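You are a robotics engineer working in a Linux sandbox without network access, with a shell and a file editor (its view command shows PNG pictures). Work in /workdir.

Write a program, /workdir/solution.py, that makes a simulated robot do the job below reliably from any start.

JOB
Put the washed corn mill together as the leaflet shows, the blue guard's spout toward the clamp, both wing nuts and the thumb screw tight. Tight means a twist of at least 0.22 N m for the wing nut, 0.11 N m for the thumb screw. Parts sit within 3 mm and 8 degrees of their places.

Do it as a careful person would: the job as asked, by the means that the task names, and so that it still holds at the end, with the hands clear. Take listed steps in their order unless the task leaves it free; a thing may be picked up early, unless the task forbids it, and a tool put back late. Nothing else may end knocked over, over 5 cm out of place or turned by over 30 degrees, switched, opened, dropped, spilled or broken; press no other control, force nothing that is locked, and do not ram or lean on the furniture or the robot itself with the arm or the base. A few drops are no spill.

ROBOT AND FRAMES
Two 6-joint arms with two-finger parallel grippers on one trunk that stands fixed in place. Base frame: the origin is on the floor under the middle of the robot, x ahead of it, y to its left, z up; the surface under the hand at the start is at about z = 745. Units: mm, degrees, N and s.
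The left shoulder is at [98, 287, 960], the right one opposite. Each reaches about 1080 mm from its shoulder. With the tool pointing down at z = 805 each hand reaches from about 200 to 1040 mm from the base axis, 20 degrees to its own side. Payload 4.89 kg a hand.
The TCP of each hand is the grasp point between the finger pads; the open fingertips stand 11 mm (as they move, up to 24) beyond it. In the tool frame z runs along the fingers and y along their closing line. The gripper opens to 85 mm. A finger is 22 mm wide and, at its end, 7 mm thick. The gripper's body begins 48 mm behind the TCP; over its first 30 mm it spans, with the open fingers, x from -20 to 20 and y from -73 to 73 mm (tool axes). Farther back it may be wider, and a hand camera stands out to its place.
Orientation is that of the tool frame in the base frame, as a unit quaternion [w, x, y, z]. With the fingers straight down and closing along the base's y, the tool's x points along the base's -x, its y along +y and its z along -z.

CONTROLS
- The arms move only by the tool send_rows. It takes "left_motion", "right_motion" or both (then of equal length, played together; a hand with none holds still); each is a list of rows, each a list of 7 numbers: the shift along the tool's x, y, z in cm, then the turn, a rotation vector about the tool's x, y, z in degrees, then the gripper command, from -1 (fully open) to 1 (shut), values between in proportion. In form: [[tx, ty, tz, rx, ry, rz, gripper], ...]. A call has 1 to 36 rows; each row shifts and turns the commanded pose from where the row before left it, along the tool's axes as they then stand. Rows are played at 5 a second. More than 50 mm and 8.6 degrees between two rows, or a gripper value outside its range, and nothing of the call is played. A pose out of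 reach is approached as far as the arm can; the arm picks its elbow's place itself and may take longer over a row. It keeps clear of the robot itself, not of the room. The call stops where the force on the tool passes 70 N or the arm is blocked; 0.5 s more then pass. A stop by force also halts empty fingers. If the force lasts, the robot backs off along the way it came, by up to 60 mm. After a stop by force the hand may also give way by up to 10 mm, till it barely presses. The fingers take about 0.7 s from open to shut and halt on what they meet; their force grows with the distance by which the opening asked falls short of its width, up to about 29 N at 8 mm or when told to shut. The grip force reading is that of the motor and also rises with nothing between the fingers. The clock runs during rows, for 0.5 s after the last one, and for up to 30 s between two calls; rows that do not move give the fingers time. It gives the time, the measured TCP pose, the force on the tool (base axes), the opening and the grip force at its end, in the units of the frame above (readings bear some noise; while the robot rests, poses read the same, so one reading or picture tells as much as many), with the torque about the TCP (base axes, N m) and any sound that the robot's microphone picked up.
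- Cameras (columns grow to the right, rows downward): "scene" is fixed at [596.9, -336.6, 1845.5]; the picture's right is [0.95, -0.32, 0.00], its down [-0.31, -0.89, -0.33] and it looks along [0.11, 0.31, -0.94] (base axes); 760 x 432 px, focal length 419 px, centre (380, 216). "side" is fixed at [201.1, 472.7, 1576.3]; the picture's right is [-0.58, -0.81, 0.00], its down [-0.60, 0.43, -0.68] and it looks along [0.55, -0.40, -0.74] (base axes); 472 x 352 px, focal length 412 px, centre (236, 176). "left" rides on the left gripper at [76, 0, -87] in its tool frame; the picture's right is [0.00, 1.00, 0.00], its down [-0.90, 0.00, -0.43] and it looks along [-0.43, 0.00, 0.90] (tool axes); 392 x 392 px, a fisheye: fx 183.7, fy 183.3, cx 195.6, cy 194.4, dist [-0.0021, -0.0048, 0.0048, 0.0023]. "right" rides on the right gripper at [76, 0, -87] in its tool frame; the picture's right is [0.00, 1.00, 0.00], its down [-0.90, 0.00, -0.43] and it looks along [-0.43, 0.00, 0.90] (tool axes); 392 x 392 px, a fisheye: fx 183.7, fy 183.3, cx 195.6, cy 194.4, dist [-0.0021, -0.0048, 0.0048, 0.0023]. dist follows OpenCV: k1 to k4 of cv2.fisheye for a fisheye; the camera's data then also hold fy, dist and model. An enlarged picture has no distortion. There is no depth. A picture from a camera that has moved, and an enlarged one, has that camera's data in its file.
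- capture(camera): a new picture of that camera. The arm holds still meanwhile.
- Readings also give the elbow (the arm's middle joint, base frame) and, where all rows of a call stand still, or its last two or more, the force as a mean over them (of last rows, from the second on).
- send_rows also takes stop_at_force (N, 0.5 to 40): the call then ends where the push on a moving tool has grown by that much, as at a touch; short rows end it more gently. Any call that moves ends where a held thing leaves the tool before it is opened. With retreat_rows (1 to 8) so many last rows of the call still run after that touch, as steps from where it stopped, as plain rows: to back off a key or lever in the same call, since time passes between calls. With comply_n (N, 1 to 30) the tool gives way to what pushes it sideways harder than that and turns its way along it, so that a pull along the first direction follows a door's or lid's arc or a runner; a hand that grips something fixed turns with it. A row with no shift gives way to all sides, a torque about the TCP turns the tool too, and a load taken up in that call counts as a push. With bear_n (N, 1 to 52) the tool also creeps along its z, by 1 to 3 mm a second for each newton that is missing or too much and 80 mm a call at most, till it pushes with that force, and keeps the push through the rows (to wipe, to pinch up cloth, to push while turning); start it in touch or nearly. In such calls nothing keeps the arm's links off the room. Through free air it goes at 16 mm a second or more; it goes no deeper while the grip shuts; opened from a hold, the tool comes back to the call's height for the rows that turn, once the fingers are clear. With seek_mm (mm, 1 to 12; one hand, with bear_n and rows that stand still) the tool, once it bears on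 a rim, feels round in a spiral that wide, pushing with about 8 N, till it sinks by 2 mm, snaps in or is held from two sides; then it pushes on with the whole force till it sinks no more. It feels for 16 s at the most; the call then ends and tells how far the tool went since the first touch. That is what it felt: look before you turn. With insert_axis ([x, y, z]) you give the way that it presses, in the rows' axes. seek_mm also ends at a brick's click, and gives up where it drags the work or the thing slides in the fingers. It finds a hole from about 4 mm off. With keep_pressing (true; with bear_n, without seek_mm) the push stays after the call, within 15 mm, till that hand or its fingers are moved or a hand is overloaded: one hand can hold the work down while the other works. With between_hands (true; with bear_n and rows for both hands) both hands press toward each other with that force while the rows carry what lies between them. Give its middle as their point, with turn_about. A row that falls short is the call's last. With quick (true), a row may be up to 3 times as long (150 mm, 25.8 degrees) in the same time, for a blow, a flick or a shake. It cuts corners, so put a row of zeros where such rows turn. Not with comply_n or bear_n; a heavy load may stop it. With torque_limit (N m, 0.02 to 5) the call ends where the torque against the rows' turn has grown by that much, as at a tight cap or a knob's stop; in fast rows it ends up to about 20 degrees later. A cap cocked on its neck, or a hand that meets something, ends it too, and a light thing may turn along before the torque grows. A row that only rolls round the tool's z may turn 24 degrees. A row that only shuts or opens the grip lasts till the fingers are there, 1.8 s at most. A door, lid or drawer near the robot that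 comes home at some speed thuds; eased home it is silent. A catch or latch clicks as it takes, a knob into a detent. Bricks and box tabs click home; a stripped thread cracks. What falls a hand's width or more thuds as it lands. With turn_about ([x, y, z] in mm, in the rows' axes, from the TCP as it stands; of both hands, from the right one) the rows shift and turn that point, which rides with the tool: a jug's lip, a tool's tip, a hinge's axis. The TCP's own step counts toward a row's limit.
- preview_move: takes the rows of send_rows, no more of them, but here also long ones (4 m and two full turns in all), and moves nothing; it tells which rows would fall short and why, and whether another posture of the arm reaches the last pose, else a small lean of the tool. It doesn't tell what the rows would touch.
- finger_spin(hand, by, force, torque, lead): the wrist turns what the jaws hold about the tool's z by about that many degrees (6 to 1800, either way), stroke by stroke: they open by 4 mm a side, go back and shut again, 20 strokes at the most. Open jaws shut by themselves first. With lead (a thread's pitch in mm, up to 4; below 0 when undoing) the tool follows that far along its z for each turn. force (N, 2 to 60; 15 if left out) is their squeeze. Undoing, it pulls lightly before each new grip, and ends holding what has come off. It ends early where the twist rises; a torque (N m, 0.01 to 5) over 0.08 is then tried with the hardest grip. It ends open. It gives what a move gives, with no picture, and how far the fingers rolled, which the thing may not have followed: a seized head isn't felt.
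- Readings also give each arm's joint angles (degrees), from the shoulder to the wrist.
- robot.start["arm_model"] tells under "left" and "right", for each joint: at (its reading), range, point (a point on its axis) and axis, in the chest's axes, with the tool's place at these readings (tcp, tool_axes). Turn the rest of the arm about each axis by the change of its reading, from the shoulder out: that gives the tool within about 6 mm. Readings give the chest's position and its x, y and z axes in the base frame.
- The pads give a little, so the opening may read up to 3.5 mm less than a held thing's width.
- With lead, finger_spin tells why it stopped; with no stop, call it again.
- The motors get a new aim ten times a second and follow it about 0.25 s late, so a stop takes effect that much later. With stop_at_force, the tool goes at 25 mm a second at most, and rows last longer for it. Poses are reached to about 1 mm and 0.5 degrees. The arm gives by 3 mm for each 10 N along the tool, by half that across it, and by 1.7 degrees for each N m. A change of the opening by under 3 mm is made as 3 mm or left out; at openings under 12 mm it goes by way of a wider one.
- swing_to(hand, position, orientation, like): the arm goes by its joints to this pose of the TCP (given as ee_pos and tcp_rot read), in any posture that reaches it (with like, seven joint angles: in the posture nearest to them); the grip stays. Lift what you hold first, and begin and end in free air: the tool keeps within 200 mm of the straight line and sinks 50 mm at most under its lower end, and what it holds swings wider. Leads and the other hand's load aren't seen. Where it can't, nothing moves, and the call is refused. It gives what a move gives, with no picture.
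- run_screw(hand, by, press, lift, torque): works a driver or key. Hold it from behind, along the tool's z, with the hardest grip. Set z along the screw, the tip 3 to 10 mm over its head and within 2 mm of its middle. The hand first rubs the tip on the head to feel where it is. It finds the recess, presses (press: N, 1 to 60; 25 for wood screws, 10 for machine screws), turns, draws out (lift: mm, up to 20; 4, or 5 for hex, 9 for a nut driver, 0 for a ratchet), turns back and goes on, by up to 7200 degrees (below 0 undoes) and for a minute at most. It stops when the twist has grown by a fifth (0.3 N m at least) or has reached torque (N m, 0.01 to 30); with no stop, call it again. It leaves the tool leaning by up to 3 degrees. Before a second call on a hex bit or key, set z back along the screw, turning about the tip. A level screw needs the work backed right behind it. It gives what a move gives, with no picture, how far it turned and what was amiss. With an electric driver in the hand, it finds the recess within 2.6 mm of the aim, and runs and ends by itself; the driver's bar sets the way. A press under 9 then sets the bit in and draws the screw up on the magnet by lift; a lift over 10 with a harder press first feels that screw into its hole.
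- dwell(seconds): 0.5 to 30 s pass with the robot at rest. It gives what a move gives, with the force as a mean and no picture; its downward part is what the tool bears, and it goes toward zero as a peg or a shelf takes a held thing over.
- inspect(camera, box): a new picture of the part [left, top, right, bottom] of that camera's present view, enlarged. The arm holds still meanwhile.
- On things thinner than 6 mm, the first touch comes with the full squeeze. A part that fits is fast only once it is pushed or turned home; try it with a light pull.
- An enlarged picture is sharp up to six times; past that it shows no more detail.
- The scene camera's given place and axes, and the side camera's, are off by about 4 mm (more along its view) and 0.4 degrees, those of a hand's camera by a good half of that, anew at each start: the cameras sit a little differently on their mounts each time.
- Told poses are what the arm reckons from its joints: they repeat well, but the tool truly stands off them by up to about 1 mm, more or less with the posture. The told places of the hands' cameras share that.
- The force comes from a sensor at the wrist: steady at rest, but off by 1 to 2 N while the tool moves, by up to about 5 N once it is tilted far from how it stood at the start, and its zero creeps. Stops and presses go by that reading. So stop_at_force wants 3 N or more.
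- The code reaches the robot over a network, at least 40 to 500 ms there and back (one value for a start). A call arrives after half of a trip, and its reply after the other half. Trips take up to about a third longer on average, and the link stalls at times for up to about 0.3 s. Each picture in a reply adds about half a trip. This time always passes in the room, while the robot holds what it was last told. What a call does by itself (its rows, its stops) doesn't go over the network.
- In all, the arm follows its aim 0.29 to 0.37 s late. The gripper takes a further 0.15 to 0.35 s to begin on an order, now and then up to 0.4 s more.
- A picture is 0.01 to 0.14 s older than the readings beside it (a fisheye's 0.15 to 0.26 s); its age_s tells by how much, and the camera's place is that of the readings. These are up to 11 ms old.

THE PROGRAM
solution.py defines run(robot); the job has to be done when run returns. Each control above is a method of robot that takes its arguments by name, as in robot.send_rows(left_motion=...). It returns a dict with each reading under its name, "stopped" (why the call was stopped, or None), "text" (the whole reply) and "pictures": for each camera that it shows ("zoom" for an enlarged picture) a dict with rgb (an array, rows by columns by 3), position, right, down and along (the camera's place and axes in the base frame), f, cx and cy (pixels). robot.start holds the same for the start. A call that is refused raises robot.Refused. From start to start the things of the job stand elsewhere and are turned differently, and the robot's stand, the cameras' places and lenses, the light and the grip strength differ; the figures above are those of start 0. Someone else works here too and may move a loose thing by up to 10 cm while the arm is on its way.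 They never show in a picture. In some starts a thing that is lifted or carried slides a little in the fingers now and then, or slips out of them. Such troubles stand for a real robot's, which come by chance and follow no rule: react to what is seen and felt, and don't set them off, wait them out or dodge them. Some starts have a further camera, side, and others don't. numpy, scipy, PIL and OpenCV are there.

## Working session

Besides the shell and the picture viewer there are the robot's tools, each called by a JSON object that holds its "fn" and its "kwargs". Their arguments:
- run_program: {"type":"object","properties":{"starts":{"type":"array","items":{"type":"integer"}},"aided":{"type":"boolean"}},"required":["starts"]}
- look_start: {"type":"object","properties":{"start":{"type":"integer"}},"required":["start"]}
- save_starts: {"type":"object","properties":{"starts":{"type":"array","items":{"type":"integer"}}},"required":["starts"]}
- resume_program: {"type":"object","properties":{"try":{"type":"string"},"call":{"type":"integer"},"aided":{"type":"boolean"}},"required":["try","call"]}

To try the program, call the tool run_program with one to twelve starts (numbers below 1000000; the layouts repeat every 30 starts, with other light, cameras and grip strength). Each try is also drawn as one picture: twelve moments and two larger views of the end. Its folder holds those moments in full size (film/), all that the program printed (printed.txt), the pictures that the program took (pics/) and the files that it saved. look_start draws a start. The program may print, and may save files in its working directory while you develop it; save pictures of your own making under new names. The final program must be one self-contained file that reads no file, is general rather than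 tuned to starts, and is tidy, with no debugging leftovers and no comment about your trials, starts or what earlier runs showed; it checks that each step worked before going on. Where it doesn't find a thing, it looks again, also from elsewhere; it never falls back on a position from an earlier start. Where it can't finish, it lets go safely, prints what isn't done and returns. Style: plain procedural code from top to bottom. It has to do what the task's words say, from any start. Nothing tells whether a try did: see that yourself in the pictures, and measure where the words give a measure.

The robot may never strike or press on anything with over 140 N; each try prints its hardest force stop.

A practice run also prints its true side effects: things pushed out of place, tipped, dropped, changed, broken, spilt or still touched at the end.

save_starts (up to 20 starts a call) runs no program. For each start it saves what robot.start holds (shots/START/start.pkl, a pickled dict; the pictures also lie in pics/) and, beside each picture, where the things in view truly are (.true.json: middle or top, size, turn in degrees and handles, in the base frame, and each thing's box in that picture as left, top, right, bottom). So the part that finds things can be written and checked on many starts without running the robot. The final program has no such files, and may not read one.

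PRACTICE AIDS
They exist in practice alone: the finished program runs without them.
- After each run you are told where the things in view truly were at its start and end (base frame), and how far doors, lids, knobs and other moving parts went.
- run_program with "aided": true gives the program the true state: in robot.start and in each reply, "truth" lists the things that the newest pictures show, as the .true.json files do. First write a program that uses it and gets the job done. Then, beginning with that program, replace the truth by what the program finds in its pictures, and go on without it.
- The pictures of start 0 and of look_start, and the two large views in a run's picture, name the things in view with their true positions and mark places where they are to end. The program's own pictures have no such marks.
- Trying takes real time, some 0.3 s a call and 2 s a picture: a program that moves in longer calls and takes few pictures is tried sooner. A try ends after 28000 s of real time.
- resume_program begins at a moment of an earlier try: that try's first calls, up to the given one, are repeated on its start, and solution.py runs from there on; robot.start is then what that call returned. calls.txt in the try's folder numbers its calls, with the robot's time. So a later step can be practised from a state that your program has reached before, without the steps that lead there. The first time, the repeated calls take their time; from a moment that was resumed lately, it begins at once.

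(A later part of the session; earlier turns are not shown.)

```bash
cd /workdir && cat src/50_look.py src/55_find.py
```

```text
# ---------------------------------------------------------------- looking

FLAT, SHIFTS, SIDEWAYS = np.eye(6)[:, [0, 1, 2, 5]], np.eye(6)[:, :3], np.eye(6)[:, :2]
CLOSING_IN = (3, 2, 1.4, 1, 0.7, 0.5, 0.4, 0.3)
SEEN = 0.4  # the share of a thing's edges that a picture has to confirm


def middle_of(thing):
    return carry(thing["pose"], thing["model"]["middle"])


def pieces_of(thing):
    return thing.get("pieces", [thing])


def tilt_of(T):
    return angle(T[..., :3, 2], Z)


def picture(hand, point, size):
    """An enlarged picture, size mm across, of a place from where the hand is."""
    tool, lens, load = tool_of(hand), STATE["fisheye"][hand], held_by(hand)
    ray = carry(inv(tool @ STATE["lens"][hand]), point)
    half = np.clip(np.arctan2(size / 2, np.linalg.norm(ray)) * lens["f"], 32, 130)
    middle = unit(ray[:2]) * np.radians(angle(ray, Z)) * lens["f"] + (lens["cx"], lens["cy"])
    middle = np.clip(middle, half, np.array(lens["rgb"].shape[1::-1]) - half - 1)
    reply = STATE["robot"].inspect(camera=hand, box=[int(v) for v in (*(middle - half), *(middle + half))])
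    shot = dict(reply["pictures"]["zoom"], position=(tool @ STATE["lens"][hand])[:3, 3])
    return dict(make_view(shot, hand), load=load, fingers=(tool, opening_of(hand)),
                carried=np.zeros((0, 3)) if load is None else placed(load, "hull"))


def covered(views, thing):
    """The views, with all else that is known to stand near the thing as cover."""
    others = [t for t in STATE["things"] if t["pose"] is not None and not t["hand"]
              and not any(t is piece for piece in pieces_of(thing))]
    near = [placed(t, "hull") for t in others if np.linalg.norm(middle_of(t) - middle_of(thing))
            < t["model"]["radius"] + thing["model"]["radius"] + 120]
    return [dict(v, cover=np.concatenate([*near, v["carried"][:0 if v["load"] is thing else None]]))
            for v in views]


def aimed(hand, eye, target, roll=0.0):
    """Tool pose that puts the camera at eye, with the target well beside the fingers."""
    T = turn(Z, heading(target - shoulder(hand)) + roll) @ DOWN
    T = swing(carry(T, unit(Z - 0.2 * X)), target - eye) @ T
    return pose(eye - carry(T, STATE["lens"][hand][:3, 3])) @ T


def viewpoints(hand, thing, count, facing=None, rolls=(0,)):
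    """Tool poses that show a thing well from different sides; the tool keeps its facing where it can."""
    middle, lens = middle_of(thing), STATE["lens"][hand]
    sides = [turn(Z, a)[:3, :3] @ turn(Y, s)[:3, 2] for s, step in ((8, 120), (25, 45), (42, 30))
             for a in range(0, 360, step)]
    eyes = [middle + (140 + 1.5 * thing["model"]["radius"] + more) * side for side in sides for more in (0, 70)]
    poses = [aimed(hand, eye, middle, roll) for eye in eyes for roll in rolls]
    if facing is not None:
        poses += [pose(eye - facing[:3, :3] @ lens[:3, 3], facing[:3, :3]) for eye in eyes]
    points, others, marks = obstacles(), obstacles(pieces_of(thing)), placed(thing, "rough")
    others = others[np.linalg.norm(others - middle, axis=1) < 300]
    load = np.zeros((0, 3)) if load_of(hand) is None else load_of(hand)
    options = []
    for T in poses:
        eye = (T @ lens)[:3, 3]
        off_axis = angle(middle - eye, (T @ lens)[:3, 2])
        if off_axis < 38 and slack(hand, T) > 2 and room(hand, T, points) > 14:
            seen = (unhidden(marks, np.concatenate([others, carry(T, load)]), eye, middle, 7.0)
                    & past_fingers(marks, eye, T, opening_of(hand)))
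            sight = 1.5 * seen.mean() - np.linalg.norm(eye - middle) / 700 - (off_axis / 70) ** 2
            options.append((T, unit(eye - middle), sight))
    chosen, last = [], tool_of(hand) if facing is None else facing
    for _ in range(min(count, len(options))):
        def worth(option):
            T, side, sight = option
            apart = min([angle(side, other) for _, other, _ in chosen] + [55]) / 55
            rolled = min([angle(T[:3, 1], other[:3, 1]) for other, _, _ in chosen] + [90]) / 90
            turning = np.linalg.norm(rotvec(inv(last) @ T))
            return sight + 0.7 * apart + (0.7 * rolled if len(rolls) > 1 else -0.2 * turning)
        chosen.append(max(options, key=worth))
    return [T for T, _, _ in chosen]


def look_at(hand, thing, count=2, facing=None, rolls=(0,), spare=30):
    """Pictures of a thing from several sides."""
    spots, views = viewpoints(hand, thing, count, facing, rolls), []
    while spots:
        here = joints(hand, tool_of(hand))
        T = spots.pop(int(np.argmin([np.abs(joints(hand, T) - here).max() for T in spots])))
        if travel(hand, T):
            views.append(picture(hand, middle_of(thing), 2 * thing["model"]["radius"] + spare))
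    return views


def patch(thing, point, radius):
    """What lies of a thing within a radius of a point in its frame."""
    model = thing["model"]

    def within(key, reach):
        return np.linalg.norm(model[key] - point, axis=1) < reach

    edges = {key: model[key][within("at", radius)] for key in ("at", "along", "n1", "n2", "sharp")}
    return dict(thing, pieces=[thing], model=dict(
        model, **edges, middle=np.array(point, float), radius=radius,
        skin=model["skin"][within("skin", radius + 60)], rough=model["rough"][within("rough", radius)]))


def track(thing, views, reaches=CLOSING_IN, off=0):
    """The thing's pose near where it is thought to be, and the share of its edges that confirm it."""
    model, views = thing["model"], covered(views, thing)
    T = refine(model, jiggle(model, thing["pose"], views, off) if off else thing["pose"], views, reaches)
    length, share = agreement(model, T, views, reaches[-1])
    if tilt_of(T) < 6:
        level = refine(model, about(carry(T, model["middle"]), swing(T[:3, 2], Z)) @ T, views, reaches[-4:], FLAT)
        if agreement(model, level, views, reaches[-1])[0] > 0.96 * length:
            T = level
    return T, share


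def sight_pads(hand):
    """Pictures of the finger pads, which show roughly how the hand's camera sits."""
    pads = []
    for width in (34, OPEN):
        set_fingers(hand, width)
        rest(hand)
        for side in (0, 180):
            T = tool_of(hand) @ turn(Z, side) @ shift(0, opening_of(hand) / 2, finger_tip(opening_of(hand)))
            view = dict(picture(hand, carry(T, (0, 3, -14)), 55), fingers=None)
            pads.append((T, view, seen_edges(PAD, T, view)))

    def pads_seen(mount):
        STATE["mount"][hand] = mount
        return sum(edge_offsets(PAD, T, view, k, 0.5)[3].sum() for T, view, k in pads)

    STATE["mount"][hand] = max((shift(x, y) for x in np.arange(-6, 6.1, 0.75) for y in range(-6, 7)), key=pads_seen)
    STATE["pads"][hand] = [(PAD, T, view, 0) for T, view, _ in pads]


def calibrate(hand, thing):
    """Measures how the hand's camera really sits, from the finger pads and from views of a thing."""
    views = covered(look_at(hand, thing, 4, rolls=(-100, -50, 0, 50, 100)), thing)
    T, share = track(thing, views)
    for reach in (1.5, 1.5, 1.2, 1.2, 1, 1, 0.8, 0.8, 0.6, 0.5, 0.4, 0.4):
        rows, gaps, weights, middle = [], [], [], carry(T, thing["model"]["middle"])
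        for model, at, view, loose in STATE["pads"][hand] + [(thing["model"], T, view, 1) for view in views]:
            points, side, offset, merit = edge_offsets(model, at, view, seen_edges(model, at, view), reach)
            camera = camera_of(view)
            local = side @ camera[:3, :3]
            rows.append(np.c_[-local, -np.cross(carry(inv(camera), points), local) / 300,
                              loose * side, loose * np.cross(points - middle, side) / 50])
            gaps.append(offset)
            weights.append(merit ** 0.5 * 200 / max(len(merit), 200))
        move = robust_step(np.concatenate(rows), np.concatenate(gaps), np.concatenate(weights), reach)
        STATE["mount"][hand] = STATE["mount"][hand] @ pose(move[:3]) @ spin(move[3:6] / 300)
        T = pose(move[6:9]) @ about(middle, spin(move[9:] / 50)) @ T
    thing["pose"] = T
    trace("mount", hand, STATE["mount"][hand][:3, 3], np.degrees(rotvec(STATE["mount"][hand])), T[:3, 3],
          np.array([agreement(m, at, [v])[1] for m, at, v, _ in STATE["pads"][hand]]), agreement(thing["model"], T, views)[1])
# ---------------------------------------------------------------- searching the bench

TILE, TALLEST = 270, 146
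FOUND = 0.62  # what the scores of a search and of a fit have to add up to
TILES = [(x, y) for k, y in enumerate((385, 195, 5, -185, -365)) for x in (-125, 25, 175)[::(-1) ** k]]


def grid_of(x0, x1, y0, y1, step):
    """Points a step apart on a rectangle at z = 0."""
    return np.mgrid[x0:x1:step, y0:y1:step, 0:1].reshape(3, -1).T


def scan(point, skew=0):
    """Two pictures of the bench round a point, from different sides."""
    hand, points, views = nearer_hand(point), obstacles(), []
    if held_by(hand) is None:
        set_fingers(hand, OPEN)
    for side in sorted((-95, 95), key=lambda y: abs(point[1] + y - tool_of(hand)[1, 3])):
        poses = (aimed(hand, point + (-back - skew * (side > 0), side, up), point)
                 for back in range(30, 400, 40) for up in (330, 390))
        T = next((T for T in poses if slack(hand, T) > 3 and room(hand, T, points) > 16), None)
        if T is not None and travel(hand, T):
            views.append(picture(hand, point, TILE))
    return views


def chroma(view):
    return view["tone"][..., [0, 2]] - view["tone"][..., 1:2]


def mat_colour(views):
    points = carry(STATE["bench"], grid_of(-140, 140, -420, 420, 10))
    return np.median(np.concatenate([values_at(chroma(v), project(v, points))[in_picture(v, project(v, points))]
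                                     for v in views]), 0)


def prepare(view):
    """A picture with a map of its colours."""
    tints = chroma(view) - STATE["mat colour"].get(view["camera"], 0)
    colours = cdist(tints.reshape(-1, 2), list(PALETTE.values())).argmin(1).reshape(tints.shape[:2])
    return dict(view, colours=colours)


def blot_out(thing, views):
    """Takes the colour off all that a known thing covers in the pictures."""
    for view in views:
        pixels, known = project(view, placed(thing, "hull")), np.zeros(view["colours"].shape, np.uint8)
        known[tuple(pixels[in_picture(view, pixels, 0)].astype(int).T[::-1])] = 1
        view["colours"][cv2.morphologyEx(known, cv2.MORPH_CLOSE, np.ones((11, 11))) > 0] = -1


def coloured(view, colour):
    return np.float32(view["colours"] == list(PALETTE).index(colour) if colour else view["colours"] >= 0)


def sweep(model, attitudes, spots, views, spread, colour=None):
    """How well the pictures bear out a model in each attitude at each spot, from 0 to 1."""
    middles, sights = spots + carry(attitudes[0], model["middle"]), []
    (counts, votes), least = np.zeros((2, len(spots))), min(0.07, 1.6 / model["radius"])
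    for view in views:
        pixels, mask = project(view, middles), coloured(view, colour)
        near = in_picture(view, pixels, -0.2 * model["radius"])
        if near.any():
            scale = view["f"] / np.linalg.norm(middles[near] - camera_of(view)[:3, 3], axis=1).mean()
            counts += near
            votes += near & (values_at(cv2.blur(mask, (int(2 * model["radius"] * scale),) * 2), pixels) > least)
            sights.append((view, mask, near, scale))
    edges, fills = np.zeros((2, len(attitudes), len(spots)))
    inner, outlines = model["hull"][::len(model["hull"]) // 30], model.setdefault("outlines", {})
    for view, mask, near, scale in sights:
        near = np.flatnonzero(near & (votes > 0.6 * counts))
        for i, A in enumerate(attitudes if len(near) else []):
            T = pose(spots[near].mean(0)) @ A
            side = tuple(np.round(6 * unit(carry(inv(T), camera_of(view)[:3, 3]) - model["middle"])))
            if side not in outlines:
                k = outline(model, model["middle"] + unit(np.array(side)) * view["f"] / scale)
                outlines[side] = k[np.linspace(0, len(k) - 1, 70).astype(int)]
            edges[i, near] += closeness(model, outlines[side], T, pose(spots[near]) @ A, view, spread)
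            body = project(view, spots[near, None] + carry(A, inner))
            fills[i, near] += np.where(in_picture(view, body), values_at(mask, body), 0.3).mean(1)
    return edges * np.sqrt(fills) / np.maximum(counts, 2) ** 1.5


def grounds(radius, step):
    """Spots where a thing may lie, and its slope there: level, or leaning on an edge of the mat."""
    bench, local = STATE["bench"], grid_of(-240, 330, -520, 515, step)
    spots = carry(bench, local)
    yield np.c_[spots[:, :2], floor_under(spots)], UPRIGHT
    for out in (X, Y, -X, -Y):
        strip = abs(local @ out - MAT_HALF @ abs(out[:2])) < 0.7 * radius
        for span in (0.5, 0.8, 1.5):
            yield spots[strip] - MAT_THICK * Z, spin(np.cross(Z, bench[:3, :3] @ out) * np.arctan(MAT_THICK / span / radius))


def guesses(thing, views, spread, count):
    """The likeliest poses of a thing that lies somewhere on the bench."""
    model, lies = thing["model"], []
    for lie in thing["lies"]:
        span = 360 / thing["fold"] if abs(lie[2, 2]) > 0.99 else 360
        lies += list(turn(Z, np.arange(0, span, np.degrees(2 * spread / model["radius"]))) @ lie)
    lies, scores, poses = np.array(lies), [], []
    for spots, slope in grounds(model["radius"], 1.4 * spread):
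        attitudes = pose(rot=(slope @ lies)[:, :3, :3]) @ pose(-model["middle"])
        attitudes[:, 2, 3] += lies[:, 2, 3] - carry(attitudes, model["rough"])[..., 2].min(1) + 1
        score = sweep(model, attitudes, spots, views, spread, thing["colour"])
        i, j = np.nonzero(score > max(0.15, 0.6 * score.max()))
        scores.append(score[i, j])
        poses.append(pose(spots[j]) @ attitudes[i])
    scores, poses, found = np.concatenate(scores), np.concatenate(poses), []
    middles, axes = carry(poses, model["middle"]), poses[:, :3, 2 if thing["fold"] > 2 else 0]
    for place in thing["not at"]:
        scores[np.linalg.norm(middles - place, axis=1) < 0.5 * model["radius"]] = 0
    least = max(0.15, 0.55 * scores.max(initial=0))
    while len(found) < count and scores.max(initial=0) > least:
        k = scores.argmax()
        found.append(poses[k])
        same = (angle(axes, axes[k]) < 25) & (angle(poses[:, :3, 2], poses[k, :3, 2]) < 15)
        scores *= np.where(np.linalg.norm(middles - middles[k], axis=1) < 0.7 * model["radius"], 0.94 * ~same, 1)
    return found


def find(thing, views):
    """Looks for a thing in pictures of the bench; tells whether it is there."""
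    model, best = thing["model"], (FOUND, None)
    spread = max(1.8, model["radius"] / 14)
    for T in guesses(thing, views, spread, 8):
        some = [v for v in views if in_picture(v, project(v, carry(T, model["middle"])), 10)]
        if len(some) > 1:
            T, share = track(dict(thing, pose=T, pieces=[thing]), some, CLOSING_IN[1:5], 1.3 * spread)
            score = sweep(model, [T], np.zeros((1, 3)), some, 1.8, thing["colour"])[0, 0]
            aloft = carry(inv(STATE["bench"]) @ T, model["hull"])[:, 2].min()
            trace("merit", thing, T, score, share, aloft)
            if -MAT_THICK - 5 < aloft < 16:
                best = max(best, (score + share, T), key=lambda option: option[0])
    if best[1] is not None:
        thing["pose"] = best[1]
        blot_out(thing, views)
    return best[1] is not None


def search(thing):
    """Looks for a thing round where it was last, then all over the bench, then once more from other sides."""
    points = list(carry(STATE["bench"], np.c_[TILES, np.zeros(len(TILES))]))
    if thing["pose"] is not None:
        last = np.r_[middle_of(thing)[:2], STATE["bench"][2, 3]]
        points = [last] + sorted(points, key=lambda point: np.linalg.norm(point - last))
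    for skew in (0, 120):
        for point in points:
            views = [prepare(view) for view in scan(point, skew)]
            for other in STATE["things"] + STATE["furniture"][:1]:
                if other["pose"] is not None and other is not thing:
                    blot_out(other, views)
            if find(thing, views):
                return True
    return False


def fit_furniture(model, spots, yaws, views, colour=None):
    """The best level pose of a large thing, among some spots and headings."""
    attitudes = turn(Z, yaws)
    scores = sweep(model, attitudes, spots, [prepare(view) for view in views], 6, colour)
    i, j = np.unravel_index(scores.argmax(), scores.shape)
    trace("furniture", scores.max())
    return refine(model, pose(spots[j]) @ attitudes[i], views, (10, 8, 6, 4, 3, 3, 2), FLAT[:, [0, 1, 3]])


def furnish(bench, leaflet, unknown):
    """Notes where the bench stands; unknown is how high things may stand on it that are not yet found."""
    STATE["bench"] = bench
    STATE["furniture"] = [dict(model=model, pose=T, hand=None) for model, T in (
        (LEAFLET, leaflet), (FIXTURES, bench), (TRAY, bench),
        (make_model([box(-200, 220, -450, 480, -MAT_THICK, unknown)], 12), bench))[:4 if unknown else 3]]


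def survey():
    """Finds the mat, the leaflet and the parts, and measures how the hands' cameras sit."""
    views = []
    for hand, side in HANDS.items():
        ahead = STATE["bench"][:3, 3] + (100, 60 * side, 0)
        travel(hand, aimed(hand, ahead + (-390, 200 * side, 520), ahead))
        views.append(picture(hand, ahead, 1000))
        sight_pads(hand)
        park(hand)
    views.append(make_view(STATE["robot"].capture(camera="scene")["pictures"]["scene"], "scene"))
    spots = carry(STATE["bench"], grid_of(-300, 300, -450, 450, 8))
    bench = STATE["bench"] = fit_furniture(MAT, spots, np.arange(-24, 25, 1.5), views)
    STATE["mat colour"] = {view["camera"]: mat_colour([view]) for view in views}
    spots = carry(bench @ shift(z=-MAT_THICK), grid_of(120, 380, -300, 300, 8))
    leaflet = fit_furniture(LEAFLET, spots, heading(bench[:3, 0]) + np.arange(-20, 21, 2), views, "steel")
    furnish(bench, leaflet, TALLEST)
    trace("overview", views)

    views = [view for x, y in TILES for view in scan(carry(bench, (x, y, 0)))]
    STATE["mat colour"] = {hand: mat_colour([v for v in views if v["camera"] == hand]) for hand in HANDS}
    views = [prepare(view) for view in views]
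    blot_out(STATE["furniture"][0], views)
    body = STATE["things"][0]
    if not (find(body, views) or search(body)):
        raise RuntimeError("the body was not found")
    for hand in HANDS:
        calibrate(hand, body)
    bench = refine(MAT, shift(z=body["pose"][2, 3] - bench[2, 3]) @ bench, views, (6, 4, 3, 2, 1.5, 1), FLAT[:, [0, 1, 3]])
    furnish(bench, refine(LEAFLET, leaflet, views, (6, 4, 3, 2, 1.5, 1), FLAT), TALLEST)
    trace("scanned", views)
    missed = [thing for thing in STATE["things"][1:] if not find(thing, views)]
    for thing in missed:
        search(thing)
    furnish(bench, STATE["furniture"][0]["pose"], 0)
```

```bash
cd /workdir && cat src/60_handle.py src/65_move.py src/68_body.py src/70_steps.py src/80_run.py
```

```text
# ---------------------------------------------------------------- choosing a grasp

BACK_OFF, EASY = 45, 4.5


def grasps(thing):
    """Ways to pinch a thing as it lies: tool poses in its frame, the widths there, and costs."""
    level = heading(np.cross(thing["pose"][2, :3], Z) + 1e-3 * X)
    pitches = turn(Y, np.arange(-180, 180, 15))
    holds, widths, costs = [], [], []
    for point, headings, width, depths, cost in thing["pinches"]:
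        headings = level + np.arange(0, 180, 15) if headings is ANY_WAY else np.array(headings)
        lines = pose(point) @ turn(Z, np.r_[headings, headings + 180] - 90)
        for rank, depth in enumerate(depths):
            some = (lines[:, None] @ pitches @ DOWN @ shift(z=depth - finger_tip(width))).reshape(-1, 4, 4)
            some = some[tilt_of(thing["pose"] @ some) > 110]
            holds.append(some)
            widths += [width] * len(some)
            costs += [cost + 0.3 * rank] * len(some)
    return np.concatenate(holds), np.array(widths), np.array(costs)


def posture_cost(hand, T, way):
    """Low for a tool that points down, far from joint limits, at T and on its ways to and from there."""
    left = np.min([slack(hand, P) for P in (T, pose(way) @ T, T @ shift(z=-BACK_OFF))], 0)
    cost = (180 - tilt_of(T)) / 30 + 4 / (np.abs(left) + 3) + np.abs(joints(hand, T)[..., 5]) / 250
    return np.where(left > 0, cost, np.inf)


def finger_room(hand, T, width, others, own, way):
    """Best gap for fingers that pinch at T, and how wide they open; way leads the closed hand off."""
    if headroom(T, width) < (0.5 if len(own) else -0.9):
        return -1, width
    closed = min(clearance(hand, pose(s * way) @ T, width, others) for s in (0, 0.3, 0.6, 1))
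    best, points = (-1, width), np.concatenate([others, own])
    for spread in (22, 13, 7):
        wide = min(width + spread, OPEN)
        if best[0] < min(closed, spread / 2):
            gap = min(clearance(hand, T @ shift(z=-back), wide, points) for back in (0, 9, 25, BACK_OFF))
            best = max(best, (min(closed, gap, spread / 2), wide))
    return best


def plan_move(thing, goals, goal_costs, way, hands=tuple(HANDS), slant=100):
    """The best hand, grasp and goal for taking a thing to one of some poses, or None.

    way leads from a goal to where the thing is brought in from; slant limits the tool's lean there."""
    if thing["hand"]:
        hands, holds, widths, costs = [thing["hand"]], inv(thing["grip"])[None], [thing["width"]], 0
    else:
        holds, widths, costs = grasps(thing)
    picks, places = thing["pose"] @ holds, goals @ holds[:, None]
    total = np.full((len(hands), *places.shape[:2]), np.inf)
    for h, hand in enumerate(hands):
        first = np.zeros(1) if thing["hand"] else costs + posture_cost(hand, picks, 30 * Z)
        i, j = np.nonzero(np.isfinite(first)[:, None] & (180 - tilt_of(places) < slant))
        rolled = np.abs(joints(hand, places[i, j])[:, 5] - joints(hand, picks)[i, 5])
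        total[h, i, j] = first[i] + 1.5 * posture_cost(hand, places[i, j], way) + rolled / 300
    total += goal_costs
    known, clouds, best = {}, {}, None

    def fingers_at(hand, T, width, part, way):
        spot = carry(T, (0, 0, finger_tip(width) - 10))
        key, cell = (hand, width, T.round(1).tobytes()), (spot / 15).round().tobytes()
        if key not in known:
            if cell not in clouds:
                clouds[cell] = obstacles(pieces_of(thing), spot)
            own = carry(part, thing["model"]["hull"])
            own = np.concatenate([own[np.linalg.norm(own - spot, axis=1) < 48], carry(part, thing["model"]["rough"])])
            known[key] = finger_room(hand, T, width, clouds[cell], own[:0] if thing["hand"] else own, way)
        return known[key]

    for h, i, j in zip(*np.unravel_index(np.argsort(total, None), total.shape)):
        if total[h, i, j] >= (np.inf if best is None else best["cost"] - 0.5):
            break
        gap, wide = (9, OPEN) if thing["hand"] else fingers_at(hands[h], picks[i], widths[i], thing["pose"], 30 * Z)
        if gap > 0.4:
            gap_there, wide_there = fingers_at(hands[h], places[i, j], widths[i], goals[j], way)
            cost = total[h, i, j] + 3 / (gap + 0.5) + 1 / (max(gap_there, 0) + 1)
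            if gap_there > (-0.9 if thing["hand"] else 0.2) and (best is None or cost < best["cost"]):
                best = dict(hand=hands[h], hold=holds[i], width=widths[i], wide=wide, goal=goals[j],
                            wide_there=wide_there, cost=cost)
    return best


def alike(thing, T):
    """All poses in which a thing fits as it does at T."""
    poses = T @ turn(Z, np.arange(thing["fold"]) * 360 / thing["fold"])
    if thing["two_sided"]:
        poses = np.concatenate([poses, poses @ about(thing["model"]["middle"], turn(X, 180))])
    return poses
# ---------------------------------------------------------------- picking up and setting down


def free_rests(thing):
    """Poses in which a thing could be set down on the mat, well clear of the rest."""
    points, model = obstacles([thing]), thing["model"]
    grid = np.mgrid[-120:121:20, -400:401:20].reshape(2, -1).T
    spots = carry(STATE["bench"], np.c_[grid, np.zeros(len(grid))])
    merit = (np.minimum(KDTree(points[:, :2]).query(spots[:, :2])[0], 110)
             + np.minimum((MAT_HALF - np.abs(grid)).min(1), 60)
             + 0.5 * np.minimum(np.max([slack(hand, pose(spots + 30 * Z) @ DOWN) for hand in HANDS], 0), 40)
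             - 0.06 * np.linalg.norm(spots - middle_of(thing), axis=1))
    rests = []
    for _ in range(3):
        spot = spots[np.argmax(merit)]
        merit[np.linalg.norm(spots - spot, axis=1) < 110] = -np.inf
        for attitude in thing["rests"]:
            T = attitude @ pose(-model["middle"])
            T = shift(z=-carry(T, model["hull"])[:, 2].min()) @ T
            rests += list(pose(spot) @ turn(Z, np.arange(0, 360, 30)) @ T)
    tree = KDTree(points)
    return np.array([T for T in rests if tree.query(carry(T, model["rough"]))[0].min() > 15
                     and floor_under(carry(T, model["rough"])).min() >= STATE["bench"][2, 3]]).reshape(-1, 4, 4)


def plan_relay(thing, onward, hands):
    """A move that sets the thing down so that onward(thing) finds a better way from there."""
    rests, best = free_rests(thing), None
    costs = np.minimum(tilt_of(rests), 30) / 15
    for _ in range(10):
        plan = plan_move(thing, rests, costs, 25 * Z, hands) if len(rests) else None
        if plan is None:
            break
        after = onward(dict(thing, pose=plan["goal"], hand=None, pieces=[thing]), hands=tuple(HANDS))
        plan["cost"] += 40 if after is None else 2 * after["cost"]
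        if best is None or plan["cost"] < best["cost"]:
            best = plan
        if after is not None and after["cost"] < EASY:
            break
        apart = np.linalg.norm(carry(rests - plan["goal"], thing["model"]["middle"]), axis=1)
        costs[(apart < 30) & (angle(rests[:, :3, 2], plan["goal"][:3, 2]) < 40)] += 3
    return best


def recognise(thing, views):
    """The thing's pose near where it is thought to be, or one that looks much alike; and the share seen."""
    model, middle, found = thing["model"], thing["model"]["middle"], []
    for other in [UPRIGHT, *thing["mistakes"]]:
        guess = dict(thing, pose=thing["pose"] @ about(middle, other), pieces=pieces_of(thing))
        T, share = track(guess, views, CLOSING_IN[1:], 2.5)
        length = agreement(model, T, covered(views, guess))[0]
        found.append((length * (1 - 0.25 / max(share, 0.05)) * (0.9 if found else 1), T, share))
        trace("option", thing, T, length, share)
    return max(found, key=lambda option: option[0])[1:]


def locate(thing, hand, facing=None):
    """Measures how a thing lies now, and searches for it if it isn't where it was."""
    set_fingers(hand, OPEN)
    for attempt in range(5):
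        views = look_at(hand, thing, 2, facing)
        T, share = recognise(thing, views)
        trace("locate", thing, views, T, share)
        if len(views) > 1 and share > SEEN:
            thing.update({"pose": T, "not at": []})
            return
        if attempt > 1:
            thing["not at"] = thing["not at"] + [middle_of(thing)]
        if not search(thing):
            break
        if reach_over(hand, middle_of(thing)) < 5:
            hand, facing = nearer_hand(middle_of(thing)), None
    raise RuntimeError(f"the {thing['name']} could not be found")


def in_hand(thing):
    """Measures how a held thing sits in the fingers; tells whether it could."""
    hand, model, start = thing["hand"], thing["model"], thing["pose"]
    views = covered([picture(hand, middle_of(thing), 2 * model["radius"] + 25)], thing)
    tool = tool_of(hand)
    motions = np.kron(np.eye(2), tool[:3, :3])

    def fit(T, free):
        T = refine(model, T, views, CLOSING_IN, motions[:, free])
        return (*agreement(model, T, views), T)

    best = fit(start, [0, 1, 3, 5])
    slid = [fit(start, [0, 1, 2, 3, 4, 5])]
    if max(best[1], slid[0][1]) < 0.5:
        pinch = tool @ shift(z=finger_tip(thing["width"]) - 6)
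        moves = [turn(Y, a) for a in range(-60, 61, 6)] + [shift(x, 0, z) for x in (-8, -4, 0, 4, 8) for z in (-4, 4, 8)]
        starts = [pinch @ M @ inv(pinch) @ start for M in moves]
        starts += [start @ turn(Z, a) for a in range(15, 360, 15) if thing["name"] == "auger"]
        starts.sort(key=lambda T: -agreement(model, T, views, 1.0)[0])
        slid += [fit(T, [0, 1, 2, 3, 4, 5]) for T in starts[:6]]
    slid = max(slid, key=lambda result: result[0])
    trace("held", thing, views, best, slid)
    if slid[0] > 1.15 * best[0]:
        best = slid
    if best[1] > SEEN:
        thing.update(pose=best[2], grip=inv(tool) @ best[2])
    return best[1] > SEEN


def let_go(hand, width):
    """Opens the fingers and draws them back."""
    if held_by(hand):
        held_by(hand)["hand"] = None
    set_fingers(hand, width)
    glide(hand, STATE["aim"][hand] @ shift(z=-BACK_OFF))


def pick(thing, plan, lift=30):
    """Pinches a thing and lifts it; tells whether it is in the hand."""
    hand, model = plan["hand"], thing["model"]
    set_fingers(hand, plan["wide"])
    if not travel(hand, thing["pose"] @ plan["hold"] @ shift(z=-BACK_OFF)):
        return False
    views = covered([picture(hand, middle_of(thing), 2 * model["radius"] + 30)], thing)
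    T = refine(model, thing["pose"], views, CLOSING_IN, SIDEWAYS)
    trace("before", thing, views, T, agreement(model, T, views)[1])
    if agreement(model, T, views)[1] < 0.7 * SEEN:
        return False
    grasp = thing["pose"] @ plan["hold"]
    if glide(hand, grasp @ shift(z=-20)) and glide(hand, grasp, 5, stop_at_force=10):
        off = (inv(grasp) @ tool_of(hand))[:3, 3]
        set_fingers(hand, 0)
        trace("shut", hand, off, plan["width"])
        if -4.5 < opening_of(hand) - plan["width"] < 6 and opening_of(hand) > 0.6:
            thing.update(hand=hand, width=plan["width"], grip=shift(-off[0], 0, -off[2]) @ inv(plan["hold"]))
            glide(hand, shift(z=lift) @ STATE["aim"][hand])
            return bool(thing["hand"])
    let_go(hand, plan["wide"])
    return False


def set_down(thing, plan):
    """Sets a held thing down on the mat."""
    hand, goal = plan["hand"], plan["goal"] @ inv(thing["grip"])
    if travel(hand, shift(z=25) @ goal) and glide(hand, shift(z=6) @ goal):
        glide(hand, shift(z=-0.5) @ goal, 2)
        let_go(hand, plan["wide_there"])


def fetch(thing, onward):
    """Gets a thing into a hand, setting it down on the way if need be, till onward(thing) has a plan."""
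    def choose(hands):
        return onward(thing, hands=hands) or plan_relay(thing, onward, hands)

    for _ in range(8):
        if not thing["hand"]:
            plan = choose(tuple(HANDS))
            hand = nearer_hand(middle_of(thing)) if plan is None else plan["hand"]
            locate(thing, hand, None if plan is None else thing["pose"] @ plan["hold"])
            plan = choose((hand,))
            trace("plan", thing, plan)
            if plan is None or not pick(thing, plan):
                continue
        plan = onward(thing, hands=None) if in_hand(thing) else None
        if plan is not None:
            return plan
        plan = plan_relay(thing, onward, None)
        if plan is not None:
            set_down(thing, plan)
    raise RuntimeError(f"no hold was found on the {thing['name']}")
# ---------------------------------------------------------------- standing the body where it can be worked on

HOPPER_ROOM = skin_of([box(60, 190, -50, 50, 10, 220)], 20)


def reach_over(hand, points):
    """Joint slack of a hand that points straight down at points."""
    return slack(hand, pose(points) @ turn(Z, heading(points - shoulder(hand))) @ DOWN)


def least_gap(tree, poses, points):
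    return tree.query(carry(poses, points), distance_upper_bound=100)[0].min(-1).clip(0, 100)


def workable(poses, spare):
    """Which poses of the body let the hands turn its nuts and screw, and leave room for the hopper."""
    feet = carry(inv(STATE["bench"]) @ poses, [(0, 0, 0), (-86, 30, 0), (-86, -30, 0), (-135, 0, 0)])
    good = np.all(np.abs(feet[..., :2]) < MAT_HALF - [[26], [2], [2], [0]], (1, 2))
    for hand, spots in (("left", [(0, y, z) for y in STUDS for z in (140, 200)]),
                        ("right", [(0, 0, 240), (110, 0, 70)])):
        good &= reach_over(hand, carry(poses, spots)).min(1) > spare
    fixed = KDTree(obstacles(STATE["things"]))
    good[good] = least_gap(fixed, poses[good], HOPPER_ROOM) > 14 + spare / 2
    return good


def plan_body(body):
    """A short clear way, as low as may be, to a workable pose of the body: the plan, and the height."""
    x, y, yaw = np.mgrid[-120:61:15, -200:201:20, 0:360:15].reshape(3, -1)
    goals = STATE["bench"] @ pose(np.c_[x, y, 0 * x]) @ turn(Z, yaw)
    goals = goals[workable(goals, 14)]
    others, points = KDTree(obstacles([body])), thin(body["model"]["rough"], 12)
    marks = [(0, 0, 0), (-140, 0, 0)]
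    far = np.linalg.norm(carry(goals, marks) - carry(body["pose"], marks), axis=-1).sum(1)
    gaps = least_gap(others, goals, points)
    costs = far / 200 + 60 / (gaps + 1) + (carry(inv(STATE["bench"]), goals[:, :3, 3])[:, 0] / 120) ** 2
    order = np.argsort(costs)
    order = order[gaps[order] > 15]
    needed = min(least_gap(others, body["pose"], points) - 2, 14)
    for height in (0, 25, 50, 100):
        ways = ((k, np.array(straight(body["pose"], goals[k], 12))) for k in order[:400])
        clear = list(islice((k for k, way in ways if least_gap(others, shift(z=height) @ way, points).min() > needed), 12))
        plan = plan_move(body, goals[clear], costs[clear], 12 * Z, slant=20) if clear else None
        if plan is not None:
            return plan, height
    raise RuntimeError("there is no room to stand the body")


def stand_body(body):
    """Shifts the body, just off the mat, if it stands out of reach or with its socket blocked."""
    for _ in range(5):
        if workable(body["pose"][None], 6)[0]:
            return
        plan, height = plan_body(body)
        hand = plan["hand"]
        trace("plan", body, plan)
        if pick(body, plan, height + 10):
            goal = plan["goal"] @ inv(body["grip"])
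            if glide(hand, shift(z=height + 10) @ goal, 20) and body["hand"]:
                glide(hand, goal, 8)
            let_go(hand, plan["wide_there"])
        locate(body, hand, tool_of(hand))
    raise RuntimeError("the body could not be stood within reach")
# ---------------------------------------------------------------- fitting a part


def named(name):
    return [t for t in STATE["things"] if t["name"] == name]


def bring(thing, mate, seat, focus, lead, drop=0, slant=100):
    """Brings a part to just before its seat, a pose in the frame of its mate.

    focus: a point on the mate, and a radius round it, by which the part is aimed. lead: how far
    before the seat the part is clear of all else. drop: how far before the seat it is let go."""
    def onward(part, hands):
        goal = mate["pose"] @ seat
        way = goal[:3, 2]
        return plan_move(part, alike(thing, pose(drop * way) @ goal), 0, (lead - drop + 12) * way, hands, slant)

    plan = fetch(thing, onward)
    hand, target = plan["hand"], patch(mate, *focus)
    variant = inv(mate["pose"] @ seat @ shift(z=drop)) @ plan["goal"]

    def tool_at(height):
        return target["pose"] @ seat @ shift(z=height) @ variant @ inv(thing["grip"])

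    views = look_at(hand, target, 2, tool_at(lead + 12), spare=10)
    if not (thing["hand"] and travel(hand, tool_at(lead + 12))):
        return None
    views = covered(views + [picture(hand, middle_of(target), 2 * focus[1] + 10)], target)
    T = refine(target["model"], target["pose"], views, CLOSING_IN, FLAT if focus[1] > 30 else SHIFTS)
    trace("target", target, views, T, agreement(target["model"], T, views)[1])
    target["pose"] = T
    if not in_hand(thing):
        return None
    return dict(plan, tool_at=tool_at, seat=T @ seat, variant=variant)


def height_of(thing, plan):
    return (inv(plan["seat"]) @ thing["pose"] @ inv(plan["variant"]))[2, 3]
# ---------------------------------------------------------------- the job


def begin(robot):
    start = robot.start
    STATE.clear()
    STATE.update(robot=robot, now=start, pads={}, parked=set(), grip=dict.fromkeys(HANDS, -1.0),
                 mount=dict.fromkeys([*HANDS, "scene"], np.eye(4)), fisheye=start["pictures"])
    STATE["mat colour"] = {}
    STATE["aim"] = {hand: tool_of(hand) for hand in HANDS}
    STATE["lens"] = {hand: inv(tool_of(hand)) @ make_view(start["pictures"][hand], hand)["told"] for hand in HANDS}
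    STATE["things"] = [{**kind, "name": name, "pose": None, "hand": None, "not at": []}
                       for name, kind in KINDS.items() for _ in range(2 if name in PAIRS else 1)]
    ahead = shift(850, 0, TABLE_TOP + MAT_THICK)
    furnish(ahead, ahead @ shift(250), TALLEST)
```

```bash
cd /workdir && cat tools/x_aid.py tmp/e4lib.py tmp/e4.py tools/build.py tools/snaps.py
```

```text
# ---- practice harness
import pickle, time
np.set_printoptions(precision=2, suppress=True, linewidth=200)
NAMES={'mill body':'body','auger':'auger','ring burr':'ring burr','hub burr':'hub burr','meal guard':'guard','thrust ring':'thrust ring','mill spring':'spring','thrust cup':'cup','spacer sleeve':'sleeve','mill yoke':'yoke','fibre washer':'washer','wing nut':'wing nut','mill hopper':'hopper'}
def show(T): return '%s yaw %.1f tilt %.1f'%(T[:3,3],heading(T[:3,0]),tilt_of(T))
def rd(h,tag=''):
    r=STATE['now'];print('   %.1f'%r['time'],tag,r[h+'_ee_pos'],'F',r[h+'_ft_force'],'M',r[h+'_wrist_torque'],'open',r[h+'_opening'],'|',(r['stopped'] or '')[:90])
def txt(): print('      TEXT',' / '.join(l for l in STATE['now']['text'].split('\n') if not l.startswith(('left_','right_','chest','time'))))
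def diff(t,T,R=np.eye(3)): return '%s %s'%((carry(T,t['model']['middle'])-middle_of(t))@R,np.degrees(rotvec(T@inv(t['pose']))).round(1)@R)
def trace(tag,*a):
    t='%6.1f %-7s'%(STATE['now']['time'],tag)
    if tag in('locate','before','target','check'):
        th,V,T,s=a;print(t,th['name'],show(T),'moved',diff(th,T),'share %.2f'%s,len(V));snap(tag+' '+th['name'],V,[dict(th,pose=T,pieces=pieces_of(th),load=th)])
    elif tag=='held':
        th,V,b,s=a;R=tool_of(th['hand'])[:3,:3];print(t,th['name'],'steady',diff(th,b[2],R),'%.0f %.2f'%b[:2],'| slid',diff(th,s[2],R),'%.0f %.2f'%s[:2]);snap(tag,V,[dict(th,pose=(s if s[0]>1.15*b[0] else b)[2],pieces=[th])],True)
    elif tag=='plan':
        th,p=a;print(t,th['name'],p and '%s pick %s place %s wide %.0f %.0f cost %.1f'%(p['hand'],show(th['pose']@p['hold']),show(p['goal']@p['hold']),p['wide'],p['wide_there'],p['cost']))
    elif tag=='option':
        if len(a[0]['mistakes'])==1: print(t,'tilt %.0f length %.0f share %.2f'%(tilt_of(a[1]),a[2],a[3]))
    elif tag=='furniture': pass
    elif tag=='merit':
        th,T,sc,sh,al=a
        if STATE.get('loud'): print(t,th['name'],show(pose(carry(T,th['model']['middle']),T[:3,:3])),'score %.2f share %.2f aloft %.1f'%(sc,sh,al))
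    elif tag in('overview','scanned'):
        pickle.dump(dict(views=[{k:v for k,v in w.items() if k not in('tone','colours','distances')} for w in a[0]],mount=STATE['mount'],bench=STATE['bench'],leaflet=STATE['furniture'][0]['pose'],body=STATE['things'][0]['pose'],truth=STATE['robot'].start.get('truth')),open(tag+'.pkl','wb'))
        print(t,'bench',show(STATE['bench']),'leaflet',show(inv(STATE['bench'])@STATE['furniture'][0]['pose']))
    elif tag=='shut': rd(a[0],'shut off %s want %.1f'%(a[1],a[2]))
    else: print(t,*a)
def begin_aided(robot):
    s=robot.start
    STATE.update(robot=Counted(robot),now=s,mount={h:np.eye(4) for h in HANDS},pads={},parked=set(),things=[],grip={h:-1.0 for h in HANDS},fisheye={h:s['pictures'][h] for h in HANDS})
    STATE['aim']={h:tool_of(h) for h in HANDS}
    STATE['lens']={h:inv(tool_of(h))@make_view(s['pictures'][h],h)['told'] for h in HANDS}
    for t in s['truth']:
        if t['name'] in NAMES:
            k=KINDS[NAMES[t['name']]];R=turn(Z,t['yaw'])
            if t['name']=='mill hopper':R=turn(X,91)
            if t['name']=='auger' and t['tilt']>45:R=turn(Z,t['yaw']-90)@turn(Y,90)
            STATE['things'].append(dict(k,**{'not at':[]},name=NAMES[t['name']],hand=None,pose=pose(t['centre'])@R@pose(-k['model']['middle'])))
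    w=max([t for t in STATE['things'] if t['name']=='washer'],key=lambda t:t['pose'][1,3])
    B=STATE['bench']=pose([w['pose'][0,3]+110,w['pose'][1,3]-270,754])
    STATE['furniture']=[dict(model=m,pose=p,hand=None) for m,p in ((LEAFLET,B@shift(185,-25,-9)),(FIXTURES,B),(TRAY,B))]
def get(name,k=0): return [t for t in STATE['things'] if t['name']==name][k]
def snap(tag,views,things,held=False):
    ims=[]
    for v in views:
        im=v['rgb'].copy()
        for t in things:
            w=v if held else covered([v],t)[0];k=seen_edges(t['model'],t['pose'],w)
            if len(k):
                P,_,_,m=edge_offsets(t['model'],t['pose'],w,k,.3)
                for p,mm in zip(project(w,P)[::2],m[::2]): cv2.circle(im,(int(round(p[0]*16)),int(round(p[1]*16))),9,(0,255,0) if mm>.4 else (0,255,255),-1,cv2.LINE_AA,4)
        cv2.putText(im,'%.0f '%STATE['now']['time']+tag,(3,385),0,.45,(255,255,0),1);ims.append(im)
    for im in ims:
        STATE['n']=STATE.get('n',0)+1;cv2.imwrite('snap%03d.jpg'%STATE['n'],im[...,::-1])
class Counted:
    def __init__(s,robot,n=0): s.robot=robot;s.n=n;s.start=robot.start;s.Refused=robot.Refused;s.last=None
    def __getattr__(s,k):
        f=getattr(s.robot,k)
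        def call(**a): s.n+=1;s.last=k;return f(**a)
        return call
def checkpoint(name):
    R=STATE['robot']
    if R.last=='inspect': rest('left',1)
    S={k:v for k,v in STATE.items() if k not in('robot','now','furniture','things','last','pads')}
    S['things']=[{a:b for a,b in t.items() if a not in KINDS['body']} for t in STATE['things']];S['furn']=[t['pose'] for t in STATE['furniture']];S['calls']=R.n
    S['fisheye']={h:dict(v,rgb=np.zeros(v['rgb'].shape[:2]+(0,))) for h,v in S['fisheye'].items() if h in HANDS}
    pickle.dump(S,open('cp_%s.pkl'%name,'wb'));print('CHECKPOINT',name,'call',R.n,'t',STATE['now']['time'])
def restore(robot):
    import base64
    S=pickle.loads(base64.b64decode(SAVED));STATE.update(S,robot=Counted(robot,S['calls']),now=robot.start,n=0)
    STATE['things']=[dict(KINDS[t['name']],**t) for t in S['things']]
    STATE['furniture']=[dict(model=m,pose=p,hand=None) for m,p in zip((LEAFLET,FIXTURES,TRAY),S['furn'])]
def against_truth():
    out=[]
    for t in STATE['things']:
        e=-1 if t['pose'] is None else min([np.linalg.norm(middle_of(t)-u['centre']) for u in STATE['robot'].start.get('truth',[]) if NAMES.get(u['name'])==t['name']]+[99])
        out.append('%s %s'%(t['name'][:5],'MISS' if e<0 else '%.0f/%.0f'%(e,tilt_of(t['pose']))))
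    print(' | '.join(out))
def rel(thing,p): return 'rel '+show(inv(p['seat']@p['variant'])@thing['pose'])
def put(thing,mate,seat,focus,lead,drop=0,slant=100,let=True,marks=()):
    print('=====',thing['name'],STATE['now']['time'])
    p=bring(thing,mate,seat,focus,lead,drop,slant);h=p['hand'];at=p['tool_at']
    glide(h,at(lead+3));trim(h);rd(h,rel(thing,p))
    end=drop if drop else -1.5
    ok=glide(h,at(end),2,stop_at_force=6);rd(h,rel(thing,p))
    for k in range(2):
        if height_of(thing,p)>drop+2.5:
            ax=-(p['seat'][:3,2]@tool_of(h)[:3,:3])
            rest(h,2,bear_n=8,seek_mm=4,insert_axis=ax.round(4).tolist());STATE['aim'][h]=tool_of(h);rd(h,'seek '+rel(thing,p));txt()
    if let: release(thing,p)
    return p
def release(thing,p):
    h=p['hand'];let_go(h,p['wide_there']);thing['pose']=p['seat']@p['variant']
    V=look_at(h,thing,2,tool_of(h));T,s=track(thing,V);trace('check',thing,V,T,s);thing['pose']=T
    print('  RESULT',rel(thing,p),'in body',show(inv(get('body')['pose'])@thing['pose']))
def run(robot):
    begin(Counted(robot));survey();against_truth()
    a=get('auger');b=get('body')
    stand_body(b)
    checkpoint('auger')
    put(a,b,shift(z=3),((0,0,87),40),88,7)
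    checkpoint('ring')
    put(get('ring burr'),b,shift(z=85),((0,0,87),40),54)
    checkpoint('hub')
    put(get('hub burr'),a,shift(z=91),((0,0,112),28),44)
    checkpoint('guard')
    put(get('guard'),b,shift(z=85),((0,0,87),50),54)
    checkpoint('thrust')
    put(get('thrust ring'),a,shift(z=110),((0,0,122),20),25)
    checkpoint('spring')
    put(get('spring'),a,shift(z=116),((0,0,125),18),19)
    checkpoint('cup')
    put(get('cup'),a,shift(z=130),((0,0,130),15),5)
    checkpoint('sleeves')
    for k,y in enumerate(STUDS): put(get('sleeve',k),b,shift(0,y,85),((0,y,130),22),60,20)
    checkpoint('yoke')
import sys,glob,base64,pickle
args=sys.argv[1:];tail=''
for a in [a for a in args if a.endswith('.pkl')]:
    args.remove(a);b=open(a,'rb').read();tail='\nSAVED=%r\n'%base64.b64encode(b);print('resume at call',pickle.loads(b)['calls'])
files=sorted(glob.glob('/workdir/src/*.py'))+args
open('/workdir/solution.py','w').write('\n\n'.join(open(f).read() for f in files)+tail)
import sys,glob
from PIL import Image
run,a,b=sys.argv[1],int(sys.argv[2]),int(sys.argv[3]);cols=int(sys.argv[4]) if len(sys.argv)>4 else 5;sc=float(sys.argv[5]) if len(sys.argv)>5 else .8
d=glob.glob('/workdir/runs/%s*'%run)[0]
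fs=[f for f in sorted(glob.glob(d+'/snap*.jpg')) if a<=int(f[-7:-4])<=b];n=int(392*sc)
M=Image.new('RGB',(n*min(cols,len(fs)),n*((len(fs)+cols-1)//cols)))
for k,f in enumerate(fs): M.paste(Image.open(f).resize((n,n),Image.LANCZOS),(k%cols*n,k//cols*n))
M.save('/workdir/tmp/a.png');print(len(fs),'of',len(glob.glob(d+'/snap*.jpg')))
```

{"fn": "run_program", "kwargs": {"starts": [16], "aided": true}}

```text
start 16: the program crashed; ended at 286 s after 151 calls; force stops 0; side effects: none; picture: runs/018_start16/film.png
truly, at the start (base frame, mm): mill body middle [795.0, -13.0, 826.0], turned -178.0 degrees; auger middle [844.0, -190.0, 769.0], turned 160.0 degrees; ring burr middle [798.0, 368.0, 758.0], turned 54.0 degrees; hub burr middle [785.0, 260.0, 763.0], turned -90.0 degrees; meal guard middle [841.0, 136.0, 765.0], turned -159.0 degrees; thrust ring middle [768.0, -450.0, 757.0], turned -149.0 degrees; mill spring middle [856.0, -422.0, 761.0], turned -164.0 degrees; thrust cup middle [770.0, -175.0, 760.0], turned -34.0 degrees; mill yoke middle [947.0, 347.0, 779.0], turned -149.0 degrees; spacer sleeve middle [735.0, 289.0, 769.0], turned -1.0 degrees; fibre washer middle [705.0, 230.0, 766.0], turned -90.0 degrees; spacer sleeve middle [725.0, 388.0, 769.0], turned -163.0 degrees; fibre washer middle [705.0, 170.0, 766.0], turned -90.0 degrees; mill hopper middle [730.0, -279.0, 796.0], turned 90.0 degrees; wing nut middle [863.0, 335.0, 764.0], turned -90.0 degrees; wing nut middle [863.0, 250.0, 764.0], turned -90.0 degrees
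truly, at the end (base frame, mm): mill body middle [795.0, -13.0, 826.0], turned -178.0 degrees; auger middle [747.0, -14.0, 824.0], turned 118.0 degrees; ring burr middle [737.0, -19.0, 846.0], turned 0.0 degrees; hub burr middle [785.0, 260.0, 763.0], turned -90.0 degrees; meal guard middle [841.0, 136.0, 765.0], turned -159.0 degrees; thrust ring middle [768.0, -450.0, 757.0], turned -149.0 degrees; mill spring middle [856.0, -422.0, 761.0], turned -164.0 degrees; thrust cup middle [770.0, -175.0, 760.0], turned -34.0 degrees; mill yoke middle [947.0, 347.0, 779.0], turned -149.0 degrees; spacer sleeve middle [735.0, 289.0, 769.0], turned -1.0 degrees; fibre washer middle [705.0, 230.0, 766.0], turned -90.0 degrees; spacer sleeve middle [725.0, 388.0, 769.0], turned -163.0 degrees; fibre washer middle [705.0, 170.0, 766.0], turned -90.0 degrees; mill hopper middle [730.0, -279.0, 796.0], turned 90.0 degrees; wing nut middle [863.0, 335.0, 764.0], turned -90.0 degrees; wing nut middle [863.0, 250.0, 764.0], turned -90.0 degrees
r [ 819.87 -252.15  770.18] yaw 159.3 tilt 90.7 moved [1.03 0.15 0.  ] [0. 0. 0.] share 0.50 1
   223.3 shut off [0.46 0.04 0.22] want 13.0 [853.3, -148.9, 784.2] F [-1.0, 0.2, 1.2] M [-0.01, -0.08, 0.03] open 12.1 | 
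 224.4 held    auger steady [-0.55  0.36 -0.  ] [15.06 -0.07  9.76] 502 0.63 | slid [-0.75  0.37  1.23] [15.69 -0.24 10.06] 536 0.67
 234.9 target  body [746.52 -14.4  753.25] yaw -178.7 tilt 0.0 moved [-0.17 -0.06  0.43] [ 0.   0.  -0.3] share 0.43 3
 234.9 held    auger steady [-1.01 -0.43  0.  ] [ 0.25  0.02 -0.63] 473 0.59 | slid [-1.   -0.41  1.35] [ 4.48 -0.73  1.88] 493 0.62
   236.9 rel [-0.37 -0.21 91.21] yaw 0.2 tilt 0.5 [731.4, -22.0, 954.7] F [2.1, 0.2, -1.5] M [-0.12, 0.23, 0.09] open 12.1 | 
   246.9 rel [ 0.13 -0.81  6.35] yaw -0.2 tilt 0.3 [732.4, -21.9, 869.9] F [2.3, 0.1, -1.5] M [-0.13, 0.29, 0.12] open 12.1 | 
 253.9 check   auger [746.5  -15.42 762.13] yaw 117.0 tilt 0.0 moved [-0.02 -0.96  5.88] [ 0.   0.  -4.2] share 0.62 2
  RESULT rel [-0.85  0.54  5.88] yaw -4.2 tilt 0.0 in body [0.22 1.07 9.31] yaw -64.6 tilt 0.0
CHECKPOINT ring call 133 t 255.3
===== ring burr 255.3
 266.6 option  tilt 0 length 1255 share 0.59
 266.6 option  tilt 180 length 743 share 0.57
 266.6 locate  ring burr [798.28 367.94 754.25] yaw -5.7 tilt 0.0 moved [-0.43  0.13 -0.18] [0.  0.  0.1] share 0.59 2
 266.6 plan    ring burr left pick [798.28 367.94 776.98] yaw -155.7 tilt 180.0 place [746.69 -14.43 860.55] yaw 151.6 tilt 180.0 wide 69 69 cost 1.2
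 271.4 before  ring burr [798.12 368.32 754.25] yaw -5.7 tilt 0.0 moved [-0.16  0.39  0.  ] [0. 0. 0.] share 0.72 1
   276.5 shut off [ 0.43 -0.28  0.68] want 47.0 [798.1, 367.5, 776.5] F [-0.2, -0.4, 0.1] M [0.07, -0.02, 0.0] open 47.1 | 
 277.4 held    ring burr steady [-0.02 -0.07 -0.  ] [ 0.45 -0.02  0.3 ] 547 0.61 | slid [ 0.37 -0.08 -0.53] [ 0.44 -0.24  0.3 ] 581 0.65
Traceback (most recent call last):
  File "solution.py", line 1603, in run
    put(get('ring burr'),b,shift(z=85),((0,0,87),40),54)
    ~~~^^^^^^^^^^^^^^^^^^^^^^^^^^^^^^^^^^^^^^^^^^^^^^^^^
  File "solution.py", line 1580, in put
    p=bring(thing,mate,seat,focus,lead,drop,slant);h=p['hand'];at=p['tool_at']
                                                     ~^^^^^^^^
TypeError: 'NoneType' object is not subscriptable
```

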